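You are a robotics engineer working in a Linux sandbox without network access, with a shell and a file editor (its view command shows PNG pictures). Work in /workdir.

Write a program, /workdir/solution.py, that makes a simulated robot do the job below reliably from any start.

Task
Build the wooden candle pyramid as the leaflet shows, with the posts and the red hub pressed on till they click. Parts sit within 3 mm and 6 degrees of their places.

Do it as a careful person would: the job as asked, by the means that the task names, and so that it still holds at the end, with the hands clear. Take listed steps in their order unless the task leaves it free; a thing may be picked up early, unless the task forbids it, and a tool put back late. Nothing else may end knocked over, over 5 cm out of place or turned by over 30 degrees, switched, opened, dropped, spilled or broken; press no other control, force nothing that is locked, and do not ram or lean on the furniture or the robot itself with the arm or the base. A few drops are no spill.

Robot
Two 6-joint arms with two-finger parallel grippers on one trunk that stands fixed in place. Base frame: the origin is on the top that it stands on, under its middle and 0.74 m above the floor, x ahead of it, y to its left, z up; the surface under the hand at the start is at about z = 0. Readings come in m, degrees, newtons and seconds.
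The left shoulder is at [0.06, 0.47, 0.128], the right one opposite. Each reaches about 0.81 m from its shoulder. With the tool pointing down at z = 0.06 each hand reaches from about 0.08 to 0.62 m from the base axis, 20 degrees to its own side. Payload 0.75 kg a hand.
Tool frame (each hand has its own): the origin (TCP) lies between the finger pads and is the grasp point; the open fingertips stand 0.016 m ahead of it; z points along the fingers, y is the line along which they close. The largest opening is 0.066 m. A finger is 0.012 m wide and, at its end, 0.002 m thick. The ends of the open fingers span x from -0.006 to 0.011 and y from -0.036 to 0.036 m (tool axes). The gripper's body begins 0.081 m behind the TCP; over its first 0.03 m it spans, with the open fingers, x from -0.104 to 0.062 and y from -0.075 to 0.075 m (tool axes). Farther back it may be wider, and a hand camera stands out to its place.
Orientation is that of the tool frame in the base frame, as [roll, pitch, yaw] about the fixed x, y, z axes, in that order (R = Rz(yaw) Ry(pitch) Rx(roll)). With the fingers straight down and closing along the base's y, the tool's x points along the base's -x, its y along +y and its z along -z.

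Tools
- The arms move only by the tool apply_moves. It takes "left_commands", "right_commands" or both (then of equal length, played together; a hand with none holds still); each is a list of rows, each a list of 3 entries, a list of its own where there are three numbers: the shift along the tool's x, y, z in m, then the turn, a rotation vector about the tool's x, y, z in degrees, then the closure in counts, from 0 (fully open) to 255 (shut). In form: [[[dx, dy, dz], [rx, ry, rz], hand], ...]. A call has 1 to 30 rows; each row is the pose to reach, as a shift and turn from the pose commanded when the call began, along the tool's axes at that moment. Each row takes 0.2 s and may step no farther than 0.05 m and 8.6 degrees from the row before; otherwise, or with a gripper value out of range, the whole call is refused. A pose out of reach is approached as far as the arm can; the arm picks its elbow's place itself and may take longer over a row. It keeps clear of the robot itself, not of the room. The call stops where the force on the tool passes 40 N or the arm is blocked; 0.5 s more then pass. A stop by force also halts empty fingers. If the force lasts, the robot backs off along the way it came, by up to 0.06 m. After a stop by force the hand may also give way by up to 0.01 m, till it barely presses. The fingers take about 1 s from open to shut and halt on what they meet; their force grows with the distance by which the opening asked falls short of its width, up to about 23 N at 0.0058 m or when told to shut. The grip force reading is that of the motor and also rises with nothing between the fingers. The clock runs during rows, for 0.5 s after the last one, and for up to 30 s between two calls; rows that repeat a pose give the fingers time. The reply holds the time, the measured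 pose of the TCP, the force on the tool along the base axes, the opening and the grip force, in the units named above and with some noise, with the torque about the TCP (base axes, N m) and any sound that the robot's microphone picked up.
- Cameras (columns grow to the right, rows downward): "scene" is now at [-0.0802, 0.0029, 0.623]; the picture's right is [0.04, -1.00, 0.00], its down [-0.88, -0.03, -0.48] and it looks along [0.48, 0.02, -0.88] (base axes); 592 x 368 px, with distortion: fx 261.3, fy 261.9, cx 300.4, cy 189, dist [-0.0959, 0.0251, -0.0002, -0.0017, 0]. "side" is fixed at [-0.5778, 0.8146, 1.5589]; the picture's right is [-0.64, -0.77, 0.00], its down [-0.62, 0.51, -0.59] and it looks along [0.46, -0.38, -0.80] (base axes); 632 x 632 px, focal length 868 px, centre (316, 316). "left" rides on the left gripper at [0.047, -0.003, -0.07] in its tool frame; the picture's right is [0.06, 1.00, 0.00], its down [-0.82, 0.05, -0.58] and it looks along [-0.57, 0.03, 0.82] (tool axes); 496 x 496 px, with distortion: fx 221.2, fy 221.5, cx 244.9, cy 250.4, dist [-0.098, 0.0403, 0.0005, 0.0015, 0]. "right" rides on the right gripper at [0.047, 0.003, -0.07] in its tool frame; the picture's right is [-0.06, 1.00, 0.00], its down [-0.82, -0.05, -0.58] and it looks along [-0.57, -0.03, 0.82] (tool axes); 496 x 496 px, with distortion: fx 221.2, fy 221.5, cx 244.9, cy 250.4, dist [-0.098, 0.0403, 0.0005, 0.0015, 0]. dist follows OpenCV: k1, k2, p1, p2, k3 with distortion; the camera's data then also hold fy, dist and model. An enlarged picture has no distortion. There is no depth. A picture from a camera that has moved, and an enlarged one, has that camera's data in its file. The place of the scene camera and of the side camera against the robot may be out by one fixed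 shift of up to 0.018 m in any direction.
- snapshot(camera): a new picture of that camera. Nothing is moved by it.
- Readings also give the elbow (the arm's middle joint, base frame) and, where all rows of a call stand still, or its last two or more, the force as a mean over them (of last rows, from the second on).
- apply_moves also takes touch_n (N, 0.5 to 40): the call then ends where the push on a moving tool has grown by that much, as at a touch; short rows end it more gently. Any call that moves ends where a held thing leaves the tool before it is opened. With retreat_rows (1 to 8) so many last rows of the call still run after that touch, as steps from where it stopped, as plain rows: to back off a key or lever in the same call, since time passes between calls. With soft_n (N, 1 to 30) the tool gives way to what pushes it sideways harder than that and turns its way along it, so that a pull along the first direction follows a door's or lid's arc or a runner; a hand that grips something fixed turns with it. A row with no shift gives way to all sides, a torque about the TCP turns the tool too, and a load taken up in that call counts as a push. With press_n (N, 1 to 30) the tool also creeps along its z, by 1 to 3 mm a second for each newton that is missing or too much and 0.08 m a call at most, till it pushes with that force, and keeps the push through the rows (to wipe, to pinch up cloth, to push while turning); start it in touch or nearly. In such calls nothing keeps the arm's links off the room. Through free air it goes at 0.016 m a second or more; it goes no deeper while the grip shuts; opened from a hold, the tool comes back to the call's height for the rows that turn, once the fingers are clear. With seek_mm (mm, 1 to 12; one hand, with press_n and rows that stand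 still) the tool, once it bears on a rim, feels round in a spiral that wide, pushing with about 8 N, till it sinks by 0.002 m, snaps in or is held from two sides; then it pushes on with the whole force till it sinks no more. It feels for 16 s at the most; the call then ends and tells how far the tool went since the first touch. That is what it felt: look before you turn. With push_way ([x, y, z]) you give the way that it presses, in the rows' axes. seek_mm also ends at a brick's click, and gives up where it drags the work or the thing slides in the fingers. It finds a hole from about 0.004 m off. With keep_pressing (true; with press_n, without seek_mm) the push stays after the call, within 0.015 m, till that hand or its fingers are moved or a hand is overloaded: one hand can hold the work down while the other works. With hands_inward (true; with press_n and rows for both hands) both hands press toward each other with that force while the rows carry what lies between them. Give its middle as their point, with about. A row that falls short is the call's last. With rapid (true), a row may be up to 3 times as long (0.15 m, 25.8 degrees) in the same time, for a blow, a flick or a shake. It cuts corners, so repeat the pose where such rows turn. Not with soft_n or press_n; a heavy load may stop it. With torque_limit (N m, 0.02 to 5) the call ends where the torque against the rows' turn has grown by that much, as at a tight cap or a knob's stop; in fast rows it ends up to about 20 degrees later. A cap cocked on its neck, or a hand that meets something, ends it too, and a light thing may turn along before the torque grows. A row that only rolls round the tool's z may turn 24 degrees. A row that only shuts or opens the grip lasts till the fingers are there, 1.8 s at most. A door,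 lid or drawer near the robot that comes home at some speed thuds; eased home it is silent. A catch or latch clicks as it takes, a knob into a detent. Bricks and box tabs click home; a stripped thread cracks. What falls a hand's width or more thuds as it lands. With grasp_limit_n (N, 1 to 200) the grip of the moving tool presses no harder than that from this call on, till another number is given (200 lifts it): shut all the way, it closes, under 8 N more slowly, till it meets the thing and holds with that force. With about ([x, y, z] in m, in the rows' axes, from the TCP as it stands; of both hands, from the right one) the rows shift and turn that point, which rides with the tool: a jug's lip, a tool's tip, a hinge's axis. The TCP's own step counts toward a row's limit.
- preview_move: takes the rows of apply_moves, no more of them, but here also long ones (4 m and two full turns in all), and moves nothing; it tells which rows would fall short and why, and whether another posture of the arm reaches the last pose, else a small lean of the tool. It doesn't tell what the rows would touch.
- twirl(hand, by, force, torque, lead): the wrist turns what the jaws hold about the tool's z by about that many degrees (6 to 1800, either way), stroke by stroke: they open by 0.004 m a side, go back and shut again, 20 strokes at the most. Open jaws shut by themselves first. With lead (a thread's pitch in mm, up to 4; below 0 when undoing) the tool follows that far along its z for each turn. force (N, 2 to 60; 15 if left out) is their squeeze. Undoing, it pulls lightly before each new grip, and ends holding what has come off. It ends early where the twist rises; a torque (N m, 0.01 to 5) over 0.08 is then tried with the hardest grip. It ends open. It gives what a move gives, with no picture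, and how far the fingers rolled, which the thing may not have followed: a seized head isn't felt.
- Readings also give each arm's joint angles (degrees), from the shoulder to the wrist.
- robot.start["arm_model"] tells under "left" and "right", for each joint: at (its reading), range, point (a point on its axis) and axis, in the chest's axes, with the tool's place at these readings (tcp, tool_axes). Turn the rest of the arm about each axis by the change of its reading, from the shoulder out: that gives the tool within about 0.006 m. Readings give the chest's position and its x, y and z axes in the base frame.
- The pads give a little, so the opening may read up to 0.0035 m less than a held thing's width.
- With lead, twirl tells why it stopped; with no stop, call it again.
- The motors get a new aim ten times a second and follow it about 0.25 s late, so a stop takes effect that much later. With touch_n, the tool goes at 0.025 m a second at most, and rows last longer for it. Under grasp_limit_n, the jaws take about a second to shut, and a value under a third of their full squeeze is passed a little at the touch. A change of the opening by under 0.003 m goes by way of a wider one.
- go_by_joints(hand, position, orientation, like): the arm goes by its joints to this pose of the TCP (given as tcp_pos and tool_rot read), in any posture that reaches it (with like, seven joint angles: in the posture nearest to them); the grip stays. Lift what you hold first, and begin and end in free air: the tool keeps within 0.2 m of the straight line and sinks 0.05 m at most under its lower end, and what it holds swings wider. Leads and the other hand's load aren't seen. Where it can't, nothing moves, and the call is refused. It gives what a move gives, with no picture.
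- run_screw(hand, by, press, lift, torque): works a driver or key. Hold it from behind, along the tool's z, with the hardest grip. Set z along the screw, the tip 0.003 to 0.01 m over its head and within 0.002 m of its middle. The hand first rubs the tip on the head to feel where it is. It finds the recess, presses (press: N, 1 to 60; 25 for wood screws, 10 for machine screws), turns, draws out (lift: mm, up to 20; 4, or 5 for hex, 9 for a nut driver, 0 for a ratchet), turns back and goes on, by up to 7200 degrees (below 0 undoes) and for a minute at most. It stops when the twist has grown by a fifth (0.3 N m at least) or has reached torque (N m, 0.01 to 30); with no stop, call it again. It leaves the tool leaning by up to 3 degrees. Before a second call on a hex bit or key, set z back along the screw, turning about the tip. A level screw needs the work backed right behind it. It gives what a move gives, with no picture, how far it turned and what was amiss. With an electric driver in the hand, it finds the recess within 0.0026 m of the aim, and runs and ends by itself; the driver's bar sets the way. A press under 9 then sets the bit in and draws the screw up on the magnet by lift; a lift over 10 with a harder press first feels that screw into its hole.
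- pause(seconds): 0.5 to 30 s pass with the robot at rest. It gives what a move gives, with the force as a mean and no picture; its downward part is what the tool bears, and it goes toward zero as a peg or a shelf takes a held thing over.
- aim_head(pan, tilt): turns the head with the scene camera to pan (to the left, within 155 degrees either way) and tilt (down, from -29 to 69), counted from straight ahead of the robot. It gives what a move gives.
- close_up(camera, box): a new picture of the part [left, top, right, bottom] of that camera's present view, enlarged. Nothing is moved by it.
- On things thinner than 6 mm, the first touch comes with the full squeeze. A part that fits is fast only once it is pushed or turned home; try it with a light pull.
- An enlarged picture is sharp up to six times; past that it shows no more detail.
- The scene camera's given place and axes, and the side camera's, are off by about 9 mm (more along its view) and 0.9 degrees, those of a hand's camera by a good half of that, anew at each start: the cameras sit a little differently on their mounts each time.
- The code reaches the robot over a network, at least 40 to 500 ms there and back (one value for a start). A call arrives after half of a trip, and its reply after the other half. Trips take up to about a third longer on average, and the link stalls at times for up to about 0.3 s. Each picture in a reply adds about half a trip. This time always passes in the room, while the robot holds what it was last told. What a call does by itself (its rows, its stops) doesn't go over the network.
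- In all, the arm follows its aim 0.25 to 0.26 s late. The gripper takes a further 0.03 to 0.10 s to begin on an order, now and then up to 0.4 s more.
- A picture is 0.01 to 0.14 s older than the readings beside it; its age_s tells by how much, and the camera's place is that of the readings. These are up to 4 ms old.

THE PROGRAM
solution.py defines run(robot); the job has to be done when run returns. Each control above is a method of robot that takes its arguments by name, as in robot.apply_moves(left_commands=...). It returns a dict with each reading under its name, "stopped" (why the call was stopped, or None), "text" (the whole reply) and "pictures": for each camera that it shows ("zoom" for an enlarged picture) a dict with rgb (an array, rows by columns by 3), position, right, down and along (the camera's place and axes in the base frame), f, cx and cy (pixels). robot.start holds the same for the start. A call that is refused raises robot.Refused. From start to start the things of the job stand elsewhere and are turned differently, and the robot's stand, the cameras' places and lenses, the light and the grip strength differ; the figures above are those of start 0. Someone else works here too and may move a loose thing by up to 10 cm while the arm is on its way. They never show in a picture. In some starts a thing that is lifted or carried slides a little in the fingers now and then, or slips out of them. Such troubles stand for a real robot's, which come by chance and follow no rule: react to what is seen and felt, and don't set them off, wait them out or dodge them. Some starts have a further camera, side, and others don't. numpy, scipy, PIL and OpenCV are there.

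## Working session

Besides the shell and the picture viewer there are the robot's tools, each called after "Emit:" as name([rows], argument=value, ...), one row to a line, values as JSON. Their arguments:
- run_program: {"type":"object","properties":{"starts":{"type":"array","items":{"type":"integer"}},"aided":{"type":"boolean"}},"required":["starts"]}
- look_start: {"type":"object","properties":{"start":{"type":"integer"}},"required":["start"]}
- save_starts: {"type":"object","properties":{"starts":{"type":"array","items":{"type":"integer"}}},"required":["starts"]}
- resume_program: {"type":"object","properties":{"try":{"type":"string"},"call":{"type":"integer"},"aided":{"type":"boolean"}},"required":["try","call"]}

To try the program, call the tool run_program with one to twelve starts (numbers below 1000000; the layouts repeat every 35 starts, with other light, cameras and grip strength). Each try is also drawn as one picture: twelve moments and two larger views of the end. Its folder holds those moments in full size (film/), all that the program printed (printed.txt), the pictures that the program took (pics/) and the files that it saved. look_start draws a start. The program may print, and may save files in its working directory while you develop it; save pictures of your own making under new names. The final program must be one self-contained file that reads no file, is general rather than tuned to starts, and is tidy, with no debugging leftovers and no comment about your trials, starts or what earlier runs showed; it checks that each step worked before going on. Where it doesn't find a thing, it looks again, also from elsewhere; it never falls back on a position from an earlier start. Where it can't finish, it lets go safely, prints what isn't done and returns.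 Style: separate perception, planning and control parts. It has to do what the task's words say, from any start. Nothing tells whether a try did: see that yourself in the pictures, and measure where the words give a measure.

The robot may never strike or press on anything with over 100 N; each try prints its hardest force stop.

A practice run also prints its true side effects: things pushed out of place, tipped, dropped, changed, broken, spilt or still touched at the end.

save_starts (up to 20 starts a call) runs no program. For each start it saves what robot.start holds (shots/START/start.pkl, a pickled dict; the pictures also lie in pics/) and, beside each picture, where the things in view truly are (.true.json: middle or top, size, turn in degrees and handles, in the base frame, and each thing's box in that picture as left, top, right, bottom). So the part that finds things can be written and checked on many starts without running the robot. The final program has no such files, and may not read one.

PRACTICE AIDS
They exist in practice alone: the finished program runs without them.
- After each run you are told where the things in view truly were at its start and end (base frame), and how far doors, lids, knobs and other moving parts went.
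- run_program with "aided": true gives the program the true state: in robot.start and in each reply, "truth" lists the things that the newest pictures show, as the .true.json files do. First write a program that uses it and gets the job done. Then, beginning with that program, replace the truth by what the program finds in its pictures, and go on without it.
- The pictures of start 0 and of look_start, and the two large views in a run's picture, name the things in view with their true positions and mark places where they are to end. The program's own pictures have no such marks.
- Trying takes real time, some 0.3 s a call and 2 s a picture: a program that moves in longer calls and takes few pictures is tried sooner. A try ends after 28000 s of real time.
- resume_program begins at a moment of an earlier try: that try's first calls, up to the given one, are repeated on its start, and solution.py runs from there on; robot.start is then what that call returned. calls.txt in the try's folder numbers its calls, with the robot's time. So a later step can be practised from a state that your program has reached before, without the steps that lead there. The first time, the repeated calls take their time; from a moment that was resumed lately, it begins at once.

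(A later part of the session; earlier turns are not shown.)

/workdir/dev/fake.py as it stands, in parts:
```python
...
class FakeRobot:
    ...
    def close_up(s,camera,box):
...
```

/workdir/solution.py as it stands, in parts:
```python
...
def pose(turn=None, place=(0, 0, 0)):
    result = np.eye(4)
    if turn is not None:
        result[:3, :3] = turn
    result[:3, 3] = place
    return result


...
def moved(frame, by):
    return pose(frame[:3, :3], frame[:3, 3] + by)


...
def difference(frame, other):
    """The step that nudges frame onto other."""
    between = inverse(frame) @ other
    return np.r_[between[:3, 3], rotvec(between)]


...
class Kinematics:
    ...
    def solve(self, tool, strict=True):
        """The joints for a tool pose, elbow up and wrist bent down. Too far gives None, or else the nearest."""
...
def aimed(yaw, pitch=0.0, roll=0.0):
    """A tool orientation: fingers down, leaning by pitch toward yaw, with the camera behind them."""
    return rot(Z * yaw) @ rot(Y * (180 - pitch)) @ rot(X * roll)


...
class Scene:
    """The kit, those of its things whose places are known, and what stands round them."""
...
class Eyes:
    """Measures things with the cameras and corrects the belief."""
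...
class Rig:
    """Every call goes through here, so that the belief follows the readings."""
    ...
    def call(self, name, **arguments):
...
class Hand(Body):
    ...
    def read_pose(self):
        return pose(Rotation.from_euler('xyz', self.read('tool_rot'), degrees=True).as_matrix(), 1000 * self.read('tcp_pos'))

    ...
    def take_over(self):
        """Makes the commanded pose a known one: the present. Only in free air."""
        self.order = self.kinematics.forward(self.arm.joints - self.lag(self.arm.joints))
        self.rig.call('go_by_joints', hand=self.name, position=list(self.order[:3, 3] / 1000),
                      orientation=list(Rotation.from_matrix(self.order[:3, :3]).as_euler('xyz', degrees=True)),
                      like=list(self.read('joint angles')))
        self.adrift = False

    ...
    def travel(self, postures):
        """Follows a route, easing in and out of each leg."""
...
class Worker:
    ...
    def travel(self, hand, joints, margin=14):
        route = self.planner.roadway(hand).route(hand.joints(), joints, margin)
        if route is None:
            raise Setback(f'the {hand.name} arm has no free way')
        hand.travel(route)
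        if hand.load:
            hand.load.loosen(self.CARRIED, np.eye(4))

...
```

View /tmp/m.png

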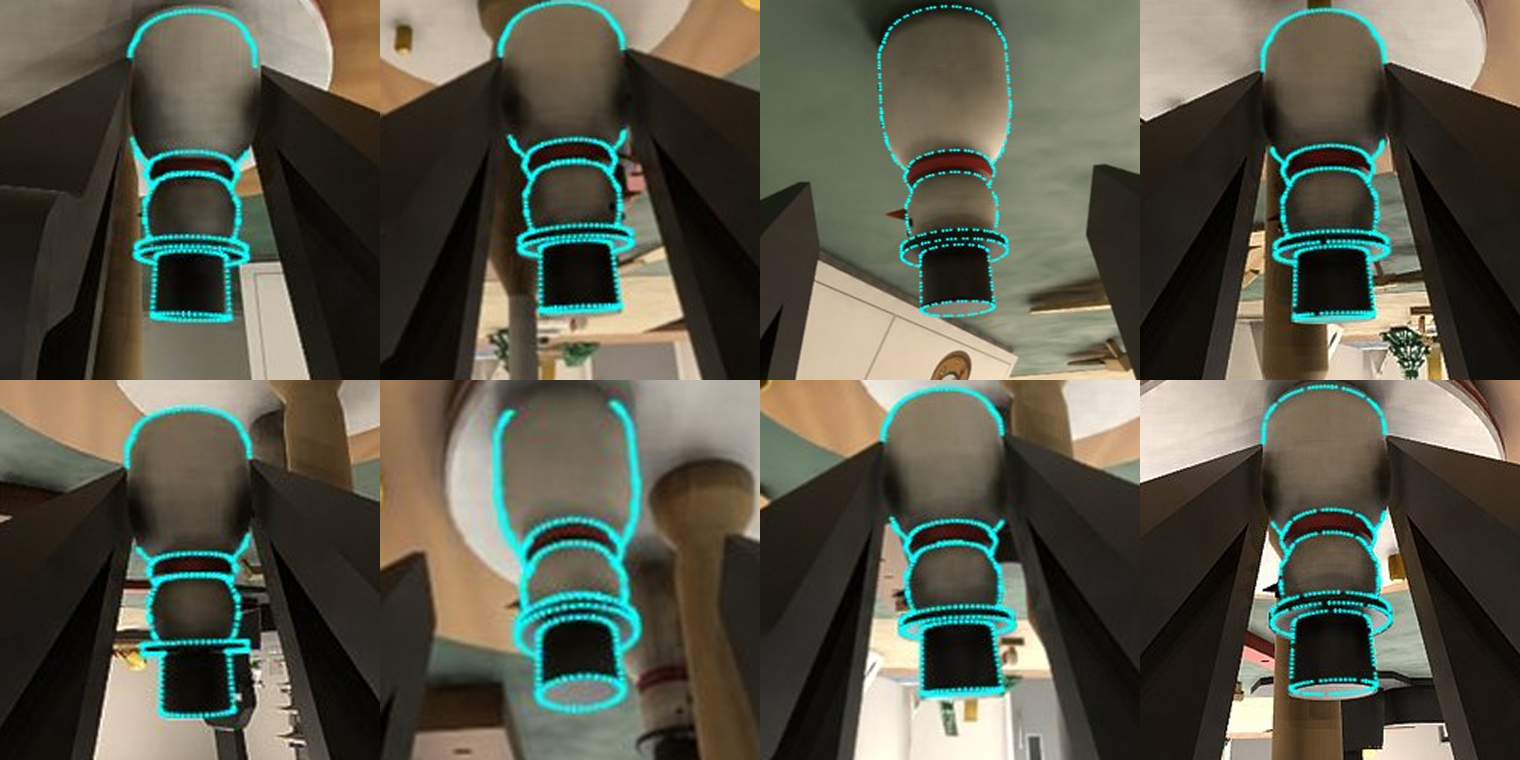

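```bash
cd /workdir; cat > dev/e_prev3.py <<'EOF'

def run(robot):
    np.set_printoptions(precision=1, suppress=True, linewidth=200)
    rig = Rig(robot); scene = Scene(rig); eyes = Eyes(rig, scene)
    for h in rig.hands.values():
        h.take_over(); h.travel([h.parking])
    h = rig.hands['left']
    def raw(orders):
        steps = [difference(h.order, o) for o in orders]
        r = rig.call('apply_moves', left_commands=[[list(s[:3] / 1000), list(s[3:]), 0] for s in steps])
        print({k: v for k, v in r.items() if not k.startswith(('left_', 'right_', 'chest', 'head', 'truth', 'pictures', 'text'))}, r['text'].split('\n')[-2:], h.read_pose()[:3, 3]); return r
    T = pose(aimed(0, -20), (260, 470, 90)); h.travel([h.kinematics.solve(T)]); print('order', h.order[:3, 3], h.read_pose()[:3, 3])
    raw([moved(h.order, -X * 15 * k - Z * 3 * k) for k in range(1, 9)])
    raw([h.order, h.order]); raw([moved(h.order, X * 40)] * 3)
    h.take_over(); h.travel([h.parking])
    rig.call('aim_head', pan=0, tilt=42)
    for k, box in enumerate(([200, 90, 400, 215], [220, 95, 320, 157], [290, 95, 390, 157])):
        cv2.imwrite(f'leaf{k}.png', robot.close_up(camera='scene', box=box)['pictures']['zoom']['rgb'][..., ::-1])
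EOF
cat src/*.py dev/e_prev3.py > solution.py
```

```text
(no output)
```

Emit:
run_program(starts=[0], aided=true)

```text
start 0: the program ran to its end; ended at 27 s after 14 calls; force stops 0; side effects: none; picture: runs/026_start0/film.png
truly, at the start (base frame, m): pyramid base middle [0.394, -0.011, 0.016], turned -68.0 degrees; turntable middle [0.498, -0.279, 0.076], turned -177.0 degrees; wooden snowman middle [0.282, -0.396, 0.025], turned 106.0 degrees; wooden snowman middle [0.134, 0.05, 0.025], turned 170.0 degrees; wooden snowman middle [0.241, -0.255, 0.025], turned -145.0 degrees; small red candle middle [0.472, -0.178, 0.028], turned -52.0 degrees; small red candle middle [0.179, 0.044, 0.028], turned -81.0 degrees; red crossbar middle [0.255, 0.41, 0.006], turned -165.0 degrees; wooden vane middle [0.266, 0.544, 0.006], turned -34.0 degrees; wooden vane middle [0.145, 0.254, 0.006], turned 170.0 degrees; wooden vane middle [0.369, 0.343, 0.02], turned -180.0 degrees; wooden vane middle [0.266, 0.196, 0.006], turned 114.0 degrees; wooden vane middle [0.503, 0.31, 0.006], turned -126.0 degrees; wooden vane middle [0.494, 0.209, 0.006], turned 152.0 degrees; turned post middle [0.231, -0.109, 0.061], turned -92.0 degrees; turned post middle [0.508, -0.381, 0.061], turned -85.0 degrees
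truly, at the end (base frame, m): pyramid base middle [0.394, -0.011, 0.016], turned -68.0 degrees; turntable middle [0.498, -0.279, 0.076], turned -177.0 degrees; wooden snowman middle [0.282, -0.396, 0.025], turned 106.0 degrees; wooden snowman middle [0.134, 0.05, 0.025], turned 170.0 degrees; wooden snowman middle [0.241, -0.255, 0.025], turned -145.0 degrees; small red candle middle [0.472, -0.178, 0.028], turned -52.0 degrees; small red candle middle [0.179, 0.044, 0.028], turned -81.0 degrees; red crossbar middle [0.255, 0.41, 0.006], turned -165.0 degrees; wooden vane middle [0.266, 0.544, 0.006], turned -34.0 degrees; wooden vane middle [0.145, 0.254, 0.006], turned 170.0 degrees; wooden vane middle [0.369, 0.343, 0.02], turned -180.0 degrees; wooden vane middle [0.266, 0.196, 0.006], turned 114.0 degrees; wooden vane middle [0.503, 0.31, 0.006], turned -126.0 degrees; wooden vane middle [0.494, 0.209, 0.006], turned 152.0 degrees; turned post middle [0.231, -0.109, 0.061], turned -92.0 degrees; turned post middle [0.508, -0.381, 0.061], turned -85.0 degrees
order [262.4 470.5  93.7] [262.3 469.7  90.9]
{'stopped': None, 'time': 16.2, 'left hand out of reach, approached as far as the arm can': "row 6 (row 6: the arm would meet the robot's body; short by 0.014 m and 0.0 degrees)", "left joints allow a turn about the tool's z of": [0.0, 0.0]} ['chest axes: [[1.0, 0.0, 0.0], [0.0, 1.0, 0.0], [0.0, 0.0, 1.0]]', 'head pan, tilt: [2.1, 61.4]'] [186.  469.7  77.3]
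{'stopped': None, 'time': 17.4, "left joints allow a turn about the tool's z of": [0.0, 0.0]} ['chest axes: [[1.0, 0.0, 0.0], [0.0, 1.0, 0.0], [0.0, 0.0, 1.0]]', 'head pan, tilt: [2.1, 61.4]'] [185.8 469.6  77.1]
{'stopped': None, 'time': 18.8, "left joints allow a turn about the tool's z of": [170.0, -170.0]} ['chest axes: [[1.0, 0.0, 0.0], [0.0, 1.0, 0.0], [0.0, 0.0, 1.0]]', 'head pan, tilt: [2.1, 61.4]'] [221.5 469.7  75.6]
```

```bash
cd /workdir && ls && cat build.sh && wc -l src/*.py && cat src/a_geometry.py src/b_solids.py src/c_parts.py
```

```text
bak
build.sh
data
dev
pics
runs
shots
solution.py
src
start0
#!/bin/bash
# build.sh [dev] : concatenates src/*.py (and the tracing, for dev) into solution.py
cd /workdir; cat src/*.py > solution.py
[ "$1" = dev ] && cat dev/trace.py >> solution.py
python -m py_compile solution.py && wc -l solution.py; rm -rf __pycache__
   121 src/a_geometry.py
   149 src/b_solids.py
   184 src/c_parts.py
   217 src/d_vision.py
    58 src/e_arm.py
   200 src/f_belief.py
   150 src/g_eyes.py
   181 src/h_survey.py
   136 src/j_space.py
   293 src/k_plan.py
   184 src/m_control.py
   200 src/n_skills.py
   105 src/o_job.py
  2178 total
"""Builds the wooden candle pyramid. Lengths are in mm and angles in degrees throughout."""
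import collections
import functools
import itertools
import operator

import cv2
import numpy as np
from scipy import ndimage
from scipy.sparse.csgraph import dijkstra
from scipy.spatial import ConvexHull
from scipy.spatial.distance import cdist
from scipy.spatial.transform import Rotation

# ======================================================================================
# Geometry
# ======================================================================================

X, Y, Z = np.eye(3)
FIRST = operator.itemgetter(0)


def rot(vector):
    """Rotation matrix of a rotation vector."""
    return cv2.Rodrigues(np.radians(np.asarray(vector, float)))[0]


def rotvec(matrix):
    return Rotation.from_matrix(matrix[:3, :3]).as_rotvec(degrees=True)


def pose(turn=None, place=(0, 0, 0)):
    result = np.eye(4)
    if turn is not None:
        result[:3, :3] = turn
    result[:3, 3] = place
    return result


def shift(x=0.0, y=0.0, z=0.0):
    return pose(None, (x, y, z))


def spin(angle):
    return pose(rot(Z * angle))


def moved(frame, by):
    return pose(frame[:3, :3], frame[:3, 3] + by)


def inverse(frame):
    return pose(frame[:3, :3].T, -frame[:3, :3].T @ frame[:3, 3])


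def carry(frame, points):
    return np.asarray(points, float) @ frame[:3, :3].T + frame[:3, 3]


def nudge(frame, step):
    """The frame shifted (step[:3]) and turned (step[3:]) in its own axes."""
    return frame @ pose(rot(step[3:]), step[:3])


def difference(frame, other):
    """The step that nudges frame onto other."""
    between = inverse(frame) @ other
    return np.r_[between[:3, 3], rotvec(between)]


def norm(vector):
    return float(np.linalg.norm(vector))


def unit(vector):
    return vector / np.maximum(np.linalg.norm(vector, axis=-1, keepdims=True), 1e-12)


def wrap(angle, period=360.0):
    return (angle + period / 2) % period - period / 2


def bearing(vector):
    return float(np.degrees(np.arctan2(vector[1], vector[0])))


def heading(angle):
    return rot(Z * angle) @ X


def angle_between(first, second):
    return float(np.degrees(np.arccos(np.clip(unit(first) @ unit(second), -1, 1))))


def turn_between(first, second):
    """The shortest rotation that takes one direction to another."""
    return rot(unit(np.cross(first, second)) * angle_between(first, second))


def tilt_of(frame):
    return angle_between(frame[:3, 2], Z)


def yaw_of(frame):
    return bearing(turn_between(frame[:3, 2], Z) @ frame[:3, 0])


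def grid(*axes):
    return np.stack(np.meshgrid(*axes, indexing='ij'), -1).reshape(-1, len(axes)).astype(float)


def skew(vector):
    return np.array([[0, -vector[2], vector[1]], [vector[2], 0, -vector[0]], [-vector[1], vector[0], 0]])


def adjoint(frame):
    """Maps a step in this frame's axes to the same motion as a step of its parent."""
    result = np.zeros((6, 6))
    result[:3, :3] = result[3:, 3:] = frame[:3, :3]
    result[:3, 3:] = np.radians(skew(frame[:3, 3]) @ frame[:3, :3])
    return result


# ======================================================================================
# Solids: what a thing looks like from a given place
# ======================================================================================

TABLE, WOOD, RED, WHITE, BLACK, BRASS, STEEL, HOLE, BROWN, GRIPPER, PAPER = range(11)


class Solid:
    """A rigid shape of turned pieces and convex blocks, each surface with a material."""

    def __init__(self):
        self.bands = np.zeros((0, 7))
        self.blocks = []
        self.lines = np.zeros((0, 2, 3))
        self._bounds = None

    def turned(self, profile, material, at=(0, 0)):
        """Adds a piece turned about a vertical axis; a profile point is (r, z[, new material])."""
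        for first, second in zip(profile, profile[1:]):
            material = first[2] if len(first) > 2 else material
            self.bands = np.vstack([self.bands, [*at, *first[:2], *second[:2], material]])
        return self

    def block(self, corners, material):
        corners = np.asarray(corners, float)
        hull = ConvexHull(corners)
        self.blocks.append((np.unique(hull.equations.round(5), axis=0), material, corners))
        for face, others in enumerate(hull.neighbors):
            for k, other in enumerate(others):
                if other > face and hull.equations[face, :3] @ hull.equations[other, :3] < 0.9995:
                    self.lines = np.vstack([self.lines, [corners[np.delete(hull.simplices[face], k)]]])
        return self

    def slab(self, outline, low, high, material, frame=np.eye(4)):
        return self.block(carry(frame, [(*point, z) for point in outline for z in (low, high)]), material)

    def box(self, xs, ys, zs, material, frame=np.eye(4)):
        return self.block(carry(frame, list(itertools.product(xs, ys, zs))), material)

    def corners(self):
        """Points whose hull holds the solid."""
        ring = np.array([heading(angle) for angle in range(0, 360, 30)])
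        rings = [ring * r + (x, y, z) for x, y, r0, z0, r1, z1, _ in self.bands for r, z in ((r0, z0), (r1, z1))]
        return np.vstack(rings + [corners for _, _, corners in self.blocks])

    def bounds(self):
        """Middle and radius of a ball that holds the solid."""
        if self._bounds is None:
            points = self.corners()
            middle = (points.min(0) + points.max(0)) / 2
            self._bounds = middle, np.linalg.norm(points - middle, axis=1).max() + 1
        return self._bounds

    def cloud(self, spacing):
        """Points all over the surface."""
        points = [corners for _, _, corners in self.blocks]
        for start, end in self.lines:
            points.append(np.linspace(start, end, int(norm(end - start) / spacing) + 2)[1:-1])
        for planes, _, corners in self.blocks:
            inner = grid(*(np.arange(low + spacing / 2, high, spacing) for low, high in zip(corners.min(0), corners.max(0))))
            depth = inner @ planes[:, :3].T + planes[:, 3]
            skin = inner - planes[depth.argmax(1), :3] * depth.max(1)[:, None]
            points.append(skin[(depth.max(1) < 0) & (depth.max(1) > -spacing)])
        for x, y, r0, z0, r1, z1, _ in self.bands:
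            for r, z in np.linspace((r0, z0), (r1, z1), int(np.hypot(r1 - r0, z1 - z0) / spacing) + 2)[1:]:
                angle = np.linspace(0, 2 * np.pi, int(2 * np.pi * r / spacing) + 4, endpoint=False)
                points.append(np.c_[x + r * np.cos(angle), y + r * np.sin(angle), np.full_like(angle, z)])
        return np.vstack(points)

    def distance(self, points):
        """How far at least each point lies outside the solid."""
        flat = points.reshape(-1, 3).T
        result = np.full(flat.shape[1], np.inf)
        if len(self.bands):
            x, y, r0, z0, r1, z1, _ = self.bands[self.bands[:, 3] != self.bands[:, 5]].T[..., None]
            out = np.sqrt((flat[0] - x) ** 2 + (flat[1] - y) ** 2) - np.maximum(r0, r1)
            up = np.abs(flat[2] - (z0 + z1) / 2) - np.abs(z1 - z0) / 2
            apart = np.sqrt(np.maximum(out, 0) ** 2 + np.maximum(up, 0) ** 2) + np.minimum(np.maximum(out, up), 0)
            result = apart.min(0, initial=np.inf)
        for planes, _, _ in self.blocks:
            result = np.minimum(result, (planes[:, :3] @ flat + planes[:, 3:]).max(0))
        return result.reshape(points.shape[:-1])

    def cast(self, origin, rays):
        """Distance, material and normal of the first surface on each ray."""
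        count = len(rays)
        far, material, normal = np.full(count, np.inf), np.full(count, TABLE), np.zeros((count, 3))
        with np.errstate(all='ignore'):
            if len(self.bands):
                far, material, normal = self._cast_bands(origin, rays)
            for planes, stuff, _ in self.blocks:
                slope = rays @ planes[:, :3].T
                reach = -(planes[:, :3] @ origin + planes[:, 3]) / slope
                entering = np.where(slope < 0, reach, -np.inf)
                face, enter = entering.argmax(1), entering.max(1)
                hit = (enter < np.where(slope >= 0, reach, np.inf).min(1)) & (enter > 0) & (enter < far)
                far[hit], material[hit], normal[hit] = enter[hit], stuff, planes[face[hit], :3]
        return far, material, normal

    def _cast_bands(self, origin, rays):
        x, y, r0, z0, r1, z1, stuff = self.bands.T
        flat = np.abs(z1 - z0) < 1e-6
        ox, oy, oz = origin[0] - x, origin[1] - y, origin[2] - z0
        dx, dy, dz = rays[:, :1], rays[:, 1:2], rays[:, 2:]
        taper = np.where(flat, 0, (r1 - r0) / (z1 - z0))
        radius = r0 + taper * oz
        a = dx * dx + dy * dy - (taper * dz) ** 2
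        b = ox * dx + oy * dy - radius * taper * dz
        root = np.sqrt(b * b - a * (ox * ox + oy * oy - radius ** 2))
        level = -oz / dz
        off = np.hypot(ox + level * dx, oy + level * dy)
        best = np.where(flat & (level > 0) & ((off - r0) * (off - r1) <= 0), level, np.inf)
        for reach in ((-b - root) / a, (-b + root) / a):
            height = oz + reach * dz
            hit = ~flat & (reach > 0) & (height * (height - z1 + z0) <= 0) & (reach < best)
            best = np.where(hit, reach, best)
        band = best.argmin(1)
        far = best[np.arange(len(rays)), band]
        spot = origin + rays * np.where(np.isfinite(far), far, 0)[:, None]
        outward = unit(spot[:, :2] - self.bands[band, :2])
        normal = unit(np.c_[outward * (z1 - z0)[band, None], (r0 - r1)[band]])
        return far, np.where(np.isfinite(far), stuff[band], TABLE).astype(int), normal

    def contours(self, eye, spacing):
        """Points and directions of all lines that may show as edges from the eye."""
        points, tangents, lines, rings = [], [], list(self.lines), set()
        for x, y, r0, z0, r1, z1, _ in self.bands:
            rings.update([(x, y, r0, z0), (x, y, r1, z1)])
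            away = np.hypot(eye[0] - x, eye[1] - y)
            if abs(z1 - z0) > 1e-6:
                cosine = (r0 + (r1 - r0) * (eye[2] - z0) / (z1 - z0)) / max(away, 1e-6)
                for side in (-1, 1) if abs(cosine) < 1 else ():
                    angle = np.arctan2(eye[1] - y, eye[0] - x) + side * np.arccos(cosine)
                    c, s = np.cos(angle), np.sin(angle)
                    lines.append(np.array([[x + r0 * c, y + r0 * s, z0], [x + r1 * c, y + r1 * s, z1]]))
        for x, y, r, z in rings:
            if r > 0:
                angle = np.linspace(0, 2 * np.pi, max(8, int(2 * np.pi * r / spacing)), endpoint=False)
                c, s = np.cos(angle), np.sin(angle)
                points.append(np.c_[x + r * c, y + r * s, np.full_like(c, z)])
                tangents.append(np.c_[-s, c, 0 * c])
        for start, end in lines:
            count = int(norm(end - start) / spacing + 0.6)
            if count:
                points.append(start + np.outer((np.arange(count) + 0.5) / count, end - start))
                tangents.append(np.tile(unit(end - start), (count, 1)))
        return np.vstack(points), np.vstack(tangents)


# ======================================================================================
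# The kit. Each part's origin lies in the face on which it rests once it is fitted.
# ======================================================================================

PLATE_TOP, WASHER_TOP, CUP_FLOOR, DISC_TOP, POST_SHOULDER, HUB_SEAT, HUB_TOP = 16, 19, 18, 8, 105, 140, 16
POST_SPAN, CUP_SPAN, PEG_RING, SLOT_RING = 74, 82, 34, 21
PEG_BEARINGS = (-90, 30, 150)
BLADE_TWIST, RACK_TOP, SHAFT_TOP = 28.6, 20, 152
FINGER_TIP = 16


def make_base():
    solid = Solid().turned([(103, 0), (104.8, 1.3), (104.8, 8.4), (103.5, 10.2), (101.6, 10.3, RED),
                            (102.15, 11), (100.6, 12.1, WOOD), (100.3, 14.8), (99.2, 16),
                            (13.75, 16, BRASS), (13.75, 19), (2.93, 19), (2.93, 30), (1.95, 31), (0, 31)], WOOD)
    for side in (-1, 1):
        solid.turned([(3.95, 16), (3.95, 27), (2.75, 28.2), (0, 28.2)], WOOD, (side * POST_SPAN, 0))
        solid.turned([(13.2, 16), (16.8, 18.15), (8.9, 18.3), (8.9, 29.2), (0, 29.2)], BRASS, (0, side * CUP_SPAN))
    return solid


def make_turntable():
    solid = Solid().turned([(0, 0), (49.4, 0), (50, 0.6), (50, 3.1, RED), (50.3, 4), (50, 4.95, WHITE), (50, 7.1),
                            (49.4, 8), (10.3, 8, WOOD), (10.3, 12), (6, 20.5), (7, 26), (7, 78), (3, 86.1, STEEL),
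                            (2.95, 150.6), (1.6, 152), (0, 152)], WHITE)
    for angle in PEG_BEARINGS:
        solid.turned([(2.4, 8), (2.4, 14.8), (1.7, 15.8), (0, 15.8)], BRASS, heading(angle)[:2] * PEG_RING)
    return solid


def make_snowman():
    return Solid().turned([(0, 0), (10.3, 0), (11.5, 2.9), (11.5, 14.5), (10.75, 19), (9.6, 22), (7.1, 24.6, RED),
                           (7.85, 26.2), (6.85, 28.1), (6.2, 28.1, WHITE), (7.85, 31.5), (7.8, 34.5), (7, 37.5),
                           (5.9, 39, BLACK), (9, 39), (9, 40.5), (5.75, 40.5), (6.1, 50), (0, 50)], WHITE)


def make_post():
    return Solid().turned([(0, 0), (11, 0), (11, 14), (6.5, 19), (8.95, 24), (9, 28, RED), (9.75, 29), (9, 30, WOOD),
                           (9.05, 33.5), (6.5, 50), (6.5, 74), (8.95, 82), (8.95, 87, RED), (9.75, 88),
                           (8.95, 89, WOOD), (8.95, 105), (3.95, 105), (3.95, 119.8), (2.85, 121), (0, 121)], WOOD)


def make_candle():
    return Solid().turned([(0, 0), (6.35, 0), (7, 0.9), (7, 47), (2, 55), (0, 55)], RED)


def make_crossbar():
    solid = Solid().box((-90, 90), (-11, 11), (0, 12), RED)
    for x, radius in ((-POST_SPAN, 4.4), (0, 3.7), (POST_SPAN, 4.4)):
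        solid.turned([(radius, 12.02), (0, 12.02)], HOLE, (x, 0))
    return solid


def make_hub():
    solid = Solid().turned([(0, 0), (30, 0), (30, 16), (7.4, 16, BRASS), (7.4, 31.7), (3, 35), (4.5, 39),
                            (1.1, 44), (0, 44)], RED)
    for angle in range(0, 360, 60):
        solid.box((17.55, 24.45), (-2.45, 2.45), (15.95, 16.02), HOLE, spin(angle))
    return solid


def make_vane():
    solid = Solid().box((-5.9, 35.9), (-4.25, 4.25), (0, 10.2), WOOD)
    peg = [(x, y, z) for x in (-1, 1) for y in (-1, 1) for z in (0, -12)]
    tip = [(x * 2.2, y * 1.2, -13.2) for x in (-1, 1) for y in (-1, 1)]
    solid.block(np.vstack([np.array(peg) * (3.15, 2.15, 1), tip]), WOOD)
    blade = shift(z=5) @ pose(rot(X * BLADE_TWIST))
    edge = [(28, 9), (77.6, 20.4), (82.6, 19.6), (94.4, 13), (96.1, 9.7)]
    solid.slab(edge + [(x, -y) for x, y in edge], -1.15, 1.15, WOOD, blade)
    middle = np.array([74.1, 0])
    for angle in range(0, 360, 72):
        rim = [middle + heading(angle + turn)[:2] * r for turn, r in ((-36, 3.83), (0, 9.25), (36, 3.83))]
        solid.slab([middle] + rim, 1.15, 1.2, RED, blade)
    return solid


def make_rack():
    solid = Solid().box((-20, 20), (-150, 150), (0, RACK_TOP), BROWN)
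    for y in range(-125, 126, 50):
        solid.box((-3.5, 3.5), (y - 2.5, y + 2.5), (RACK_TOP - 0.05, RACK_TOP + 0.02), HOLE)
    return solid


def make_leaflet():
    """The card leans back; its origin is the middle of its front edge."""
    return Solid().slab([(0, 0), (195, 0), (151, 262)], -211, 211, PAPER, pose(rot(X * 90)))


@functools.lru_cache(64)
def make_fingers(gap, knuckles=True):
    """The two fingers in the tool's frame."""
    solid = Solid()
    tip = [(x, y, FINGER_TIP) for x in (-3, 7) for y in (0, 1.7)]
    root = [(-19.6, 4.6, -30), (-19.6, 22.4, -30), (16, 5.5, -30), (16, 22.4, -30)]
    knuckle = list(itertools.product((-27, 26), (4, 27), (-31, -81)))
    for side in (-1, 1):
        for corners in (tip + root, knuckle)[:1 + knuckles]:
            solid.block((np.array(corners) + Y * gap / 2) * (1, side, 1), GRIPPER)
    return solid


def make_palm():
    """The gripper's rail, motor and two cameras, in the tool's frame."""
    solid = Solid().box((-22, 22), (-75, 75), (-114, -81), GRIPPER).box((-30, 24), (-21, 21), (-165, -110), GRIPPER)
    housing = [(-58, -118), (-97, -98), (-114, -124), (-74, -148), (-24, -140), (-24, -120)]
    return solid.box((22, 62), (-11, 11), (-98, -69), GRIPPER).slab(housing, -23, 23, GRIPPER, pose(rot(X * 90)))


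def make_links():
    """The arm's links, each in the frame of the joint that moves it."""
    links = ([((-45, 45), (-52, 52), (-55, 25))],
             [((-22, 22), (-52, 52), (-20, 50)), ((-17, 17), (-17, 17), (50, 290)), ((-20, 82), (-50, 50), (268, 322))],
             [((-20, 20), (-50, 50), (-20, 45)), ((-17, 17), (-17, 17), (45, 200))],
             [((-24, 28), (-32, 32), (-100, 16))],
             [((-45, 20), (-24, 24), (-20, 45))])
    return [functools.reduce(lambda solid, box: solid.box(*box, GRIPPER), boxes, Solid()) for boxes in links]


def make_stand():
    """The fixed parts of the robot: the arms' feet and the head's mast."""
    solid = Solid().turned([(48, 0), (48, 60), (28, 60), (28, 125), (0, 125)], GRIPPER)
    solid.box((-24, 24), (-24, 24), (0, 520), GRIPPER, pose(rot(Y * -19.5), (0, 0, 110)))
    for y in (-470, 470):
        solid.turned([(106, 0), (106, 14), (70, 14), (70, 78), (0, 78)], GRIPPER, (60, y))
        solid.box((-130, 0), (y - 50, y + 50), (0, 50), GRIPPER)
    return solid


def make_room(low, high, walled):
    """What lies beyond the table's edges: a wall, or else a neighbour that is to be left alone."""
    solid = Solid()
    for turn, edge, wall in zip((0, 90, 180, 270), (high[0], high[1], -low[0], -low[1]), walled):
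        solid.box((edge, edge + 3000), (-3000, 3000), (-5, 1500 if wall else 5), PAPER, spin(turn))
    return solid


def lying(z, pitch, roll=0.0):
    return pose(rot(Y * pitch) @ rot(X * roll), Z * z)


class Kind:
    """A sort of thing. It looks the same after a turn by its period; a period of 0 means it is round.

    Its rests are the ways in which it stays on a level surface, the usual one first."""

    def __init__(self, name, count, solid, colour, period, rests=(np.eye(4),)):
        self.name, self.count, self.solid, self.colour = name, count, solid, colour
        self.period, self.rests = period, rests
        self.cloud = solid.cloud(max(8, solid.bounds()[1] / 15))

    def yaws(self, rest):
        """The headings in which it looks different enough to be searched for."""
        if self is LEAFLET:
            return range(-30, 31, 3)
        if tilt_of(rest) < 1 and self.period < 180 or self is BASE:
            return [0]
        return np.arange(0, self.period if self.period == 180 else 360, min(10, 600 / self.solid.bounds()[1]))


UPRIGHT = np.eye(4)
LEAFLET = Kind('leaflet', 1, make_leaflet(), PAPER, 360)
BASE = Kind('base', 1, make_base(), WOOD, 180)
RACK = Kind('rack', 1, make_rack(), BROWN, 180)
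TURNTABLE = Kind('turntable', 1, make_turntable(), WHITE, 120, (UPRIGHT, lying(50, 108.5)))
CROSSBAR = Kind('crossbar', 1, make_crossbar(), RED, 180, (UPRIGHT, lying(11, 0, 90)))
HUB = Kind('hub', 1, make_hub(), RED, 60, (UPRIGHT, lying(30, 90), lying(32.4, 134)))
VANE = Kind('vane', 6, make_vane(), WOOD, 360, (lying(13, 9.7, -31.5), lying(5.5, -7.7, -79), lying(13, 3.8, 158)))
POST = Kind('post', 2, make_post(), WOOD, 0, (UPRIGHT, lying(11.3, 91.2)))
SNOWMAN = Kind('snowman', 3, make_snowman(), WHITE, 0, (UPRIGHT, lying(12.8, 95.5)))
CANDLE = Kind('candle', 2, make_candle(), RED, 0, (UPRIGHT, lying(7, 90)))
KINDS = (LEAFLET, BASE, RACK, TURNTABLE, CROSSBAR, HUB, VANE, POST, SNOWMAN, CANDLE)
RACK_SEATS = [shift(y=y) @ spin(yaw) @ lying(RACK_TOP + 1, 4) for y in range(-125, 126, 50) for yaw in (0, 180)]
PALM, LINKS, STAND = make_palm(), make_links(), make_stand()

# The leaflet's steps after the base: which kind goes onto which, and where.
STEPS = ((TURNTABLE, BASE, [shift(z=WASHER_TOP)]),
         (SNOWMAN, TURNTABLE, [spin(angle) @ shift(PEG_RING, 0, DISC_TOP) for angle in PEG_BEARINGS]),
         (POST, BASE, [shift(x, 0, PLATE_TOP) for x in (-POST_SPAN, POST_SPAN)]),
         (CANDLE, BASE, [shift(0, y, CUP_FLOOR) for y in (-CUP_SPAN, CUP_SPAN)]),
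         (CROSSBAR, BASE, [shift(z=PLATE_TOP + POST_SHOULDER)]),
         (HUB, TURNTABLE, [shift(z=HUB_SEAT)]),
         (VANE, HUB, [spin(angle) @ shift(SLOT_RING, 0, HUB_TOP) for angle in range(0, 360, 60)]))
```

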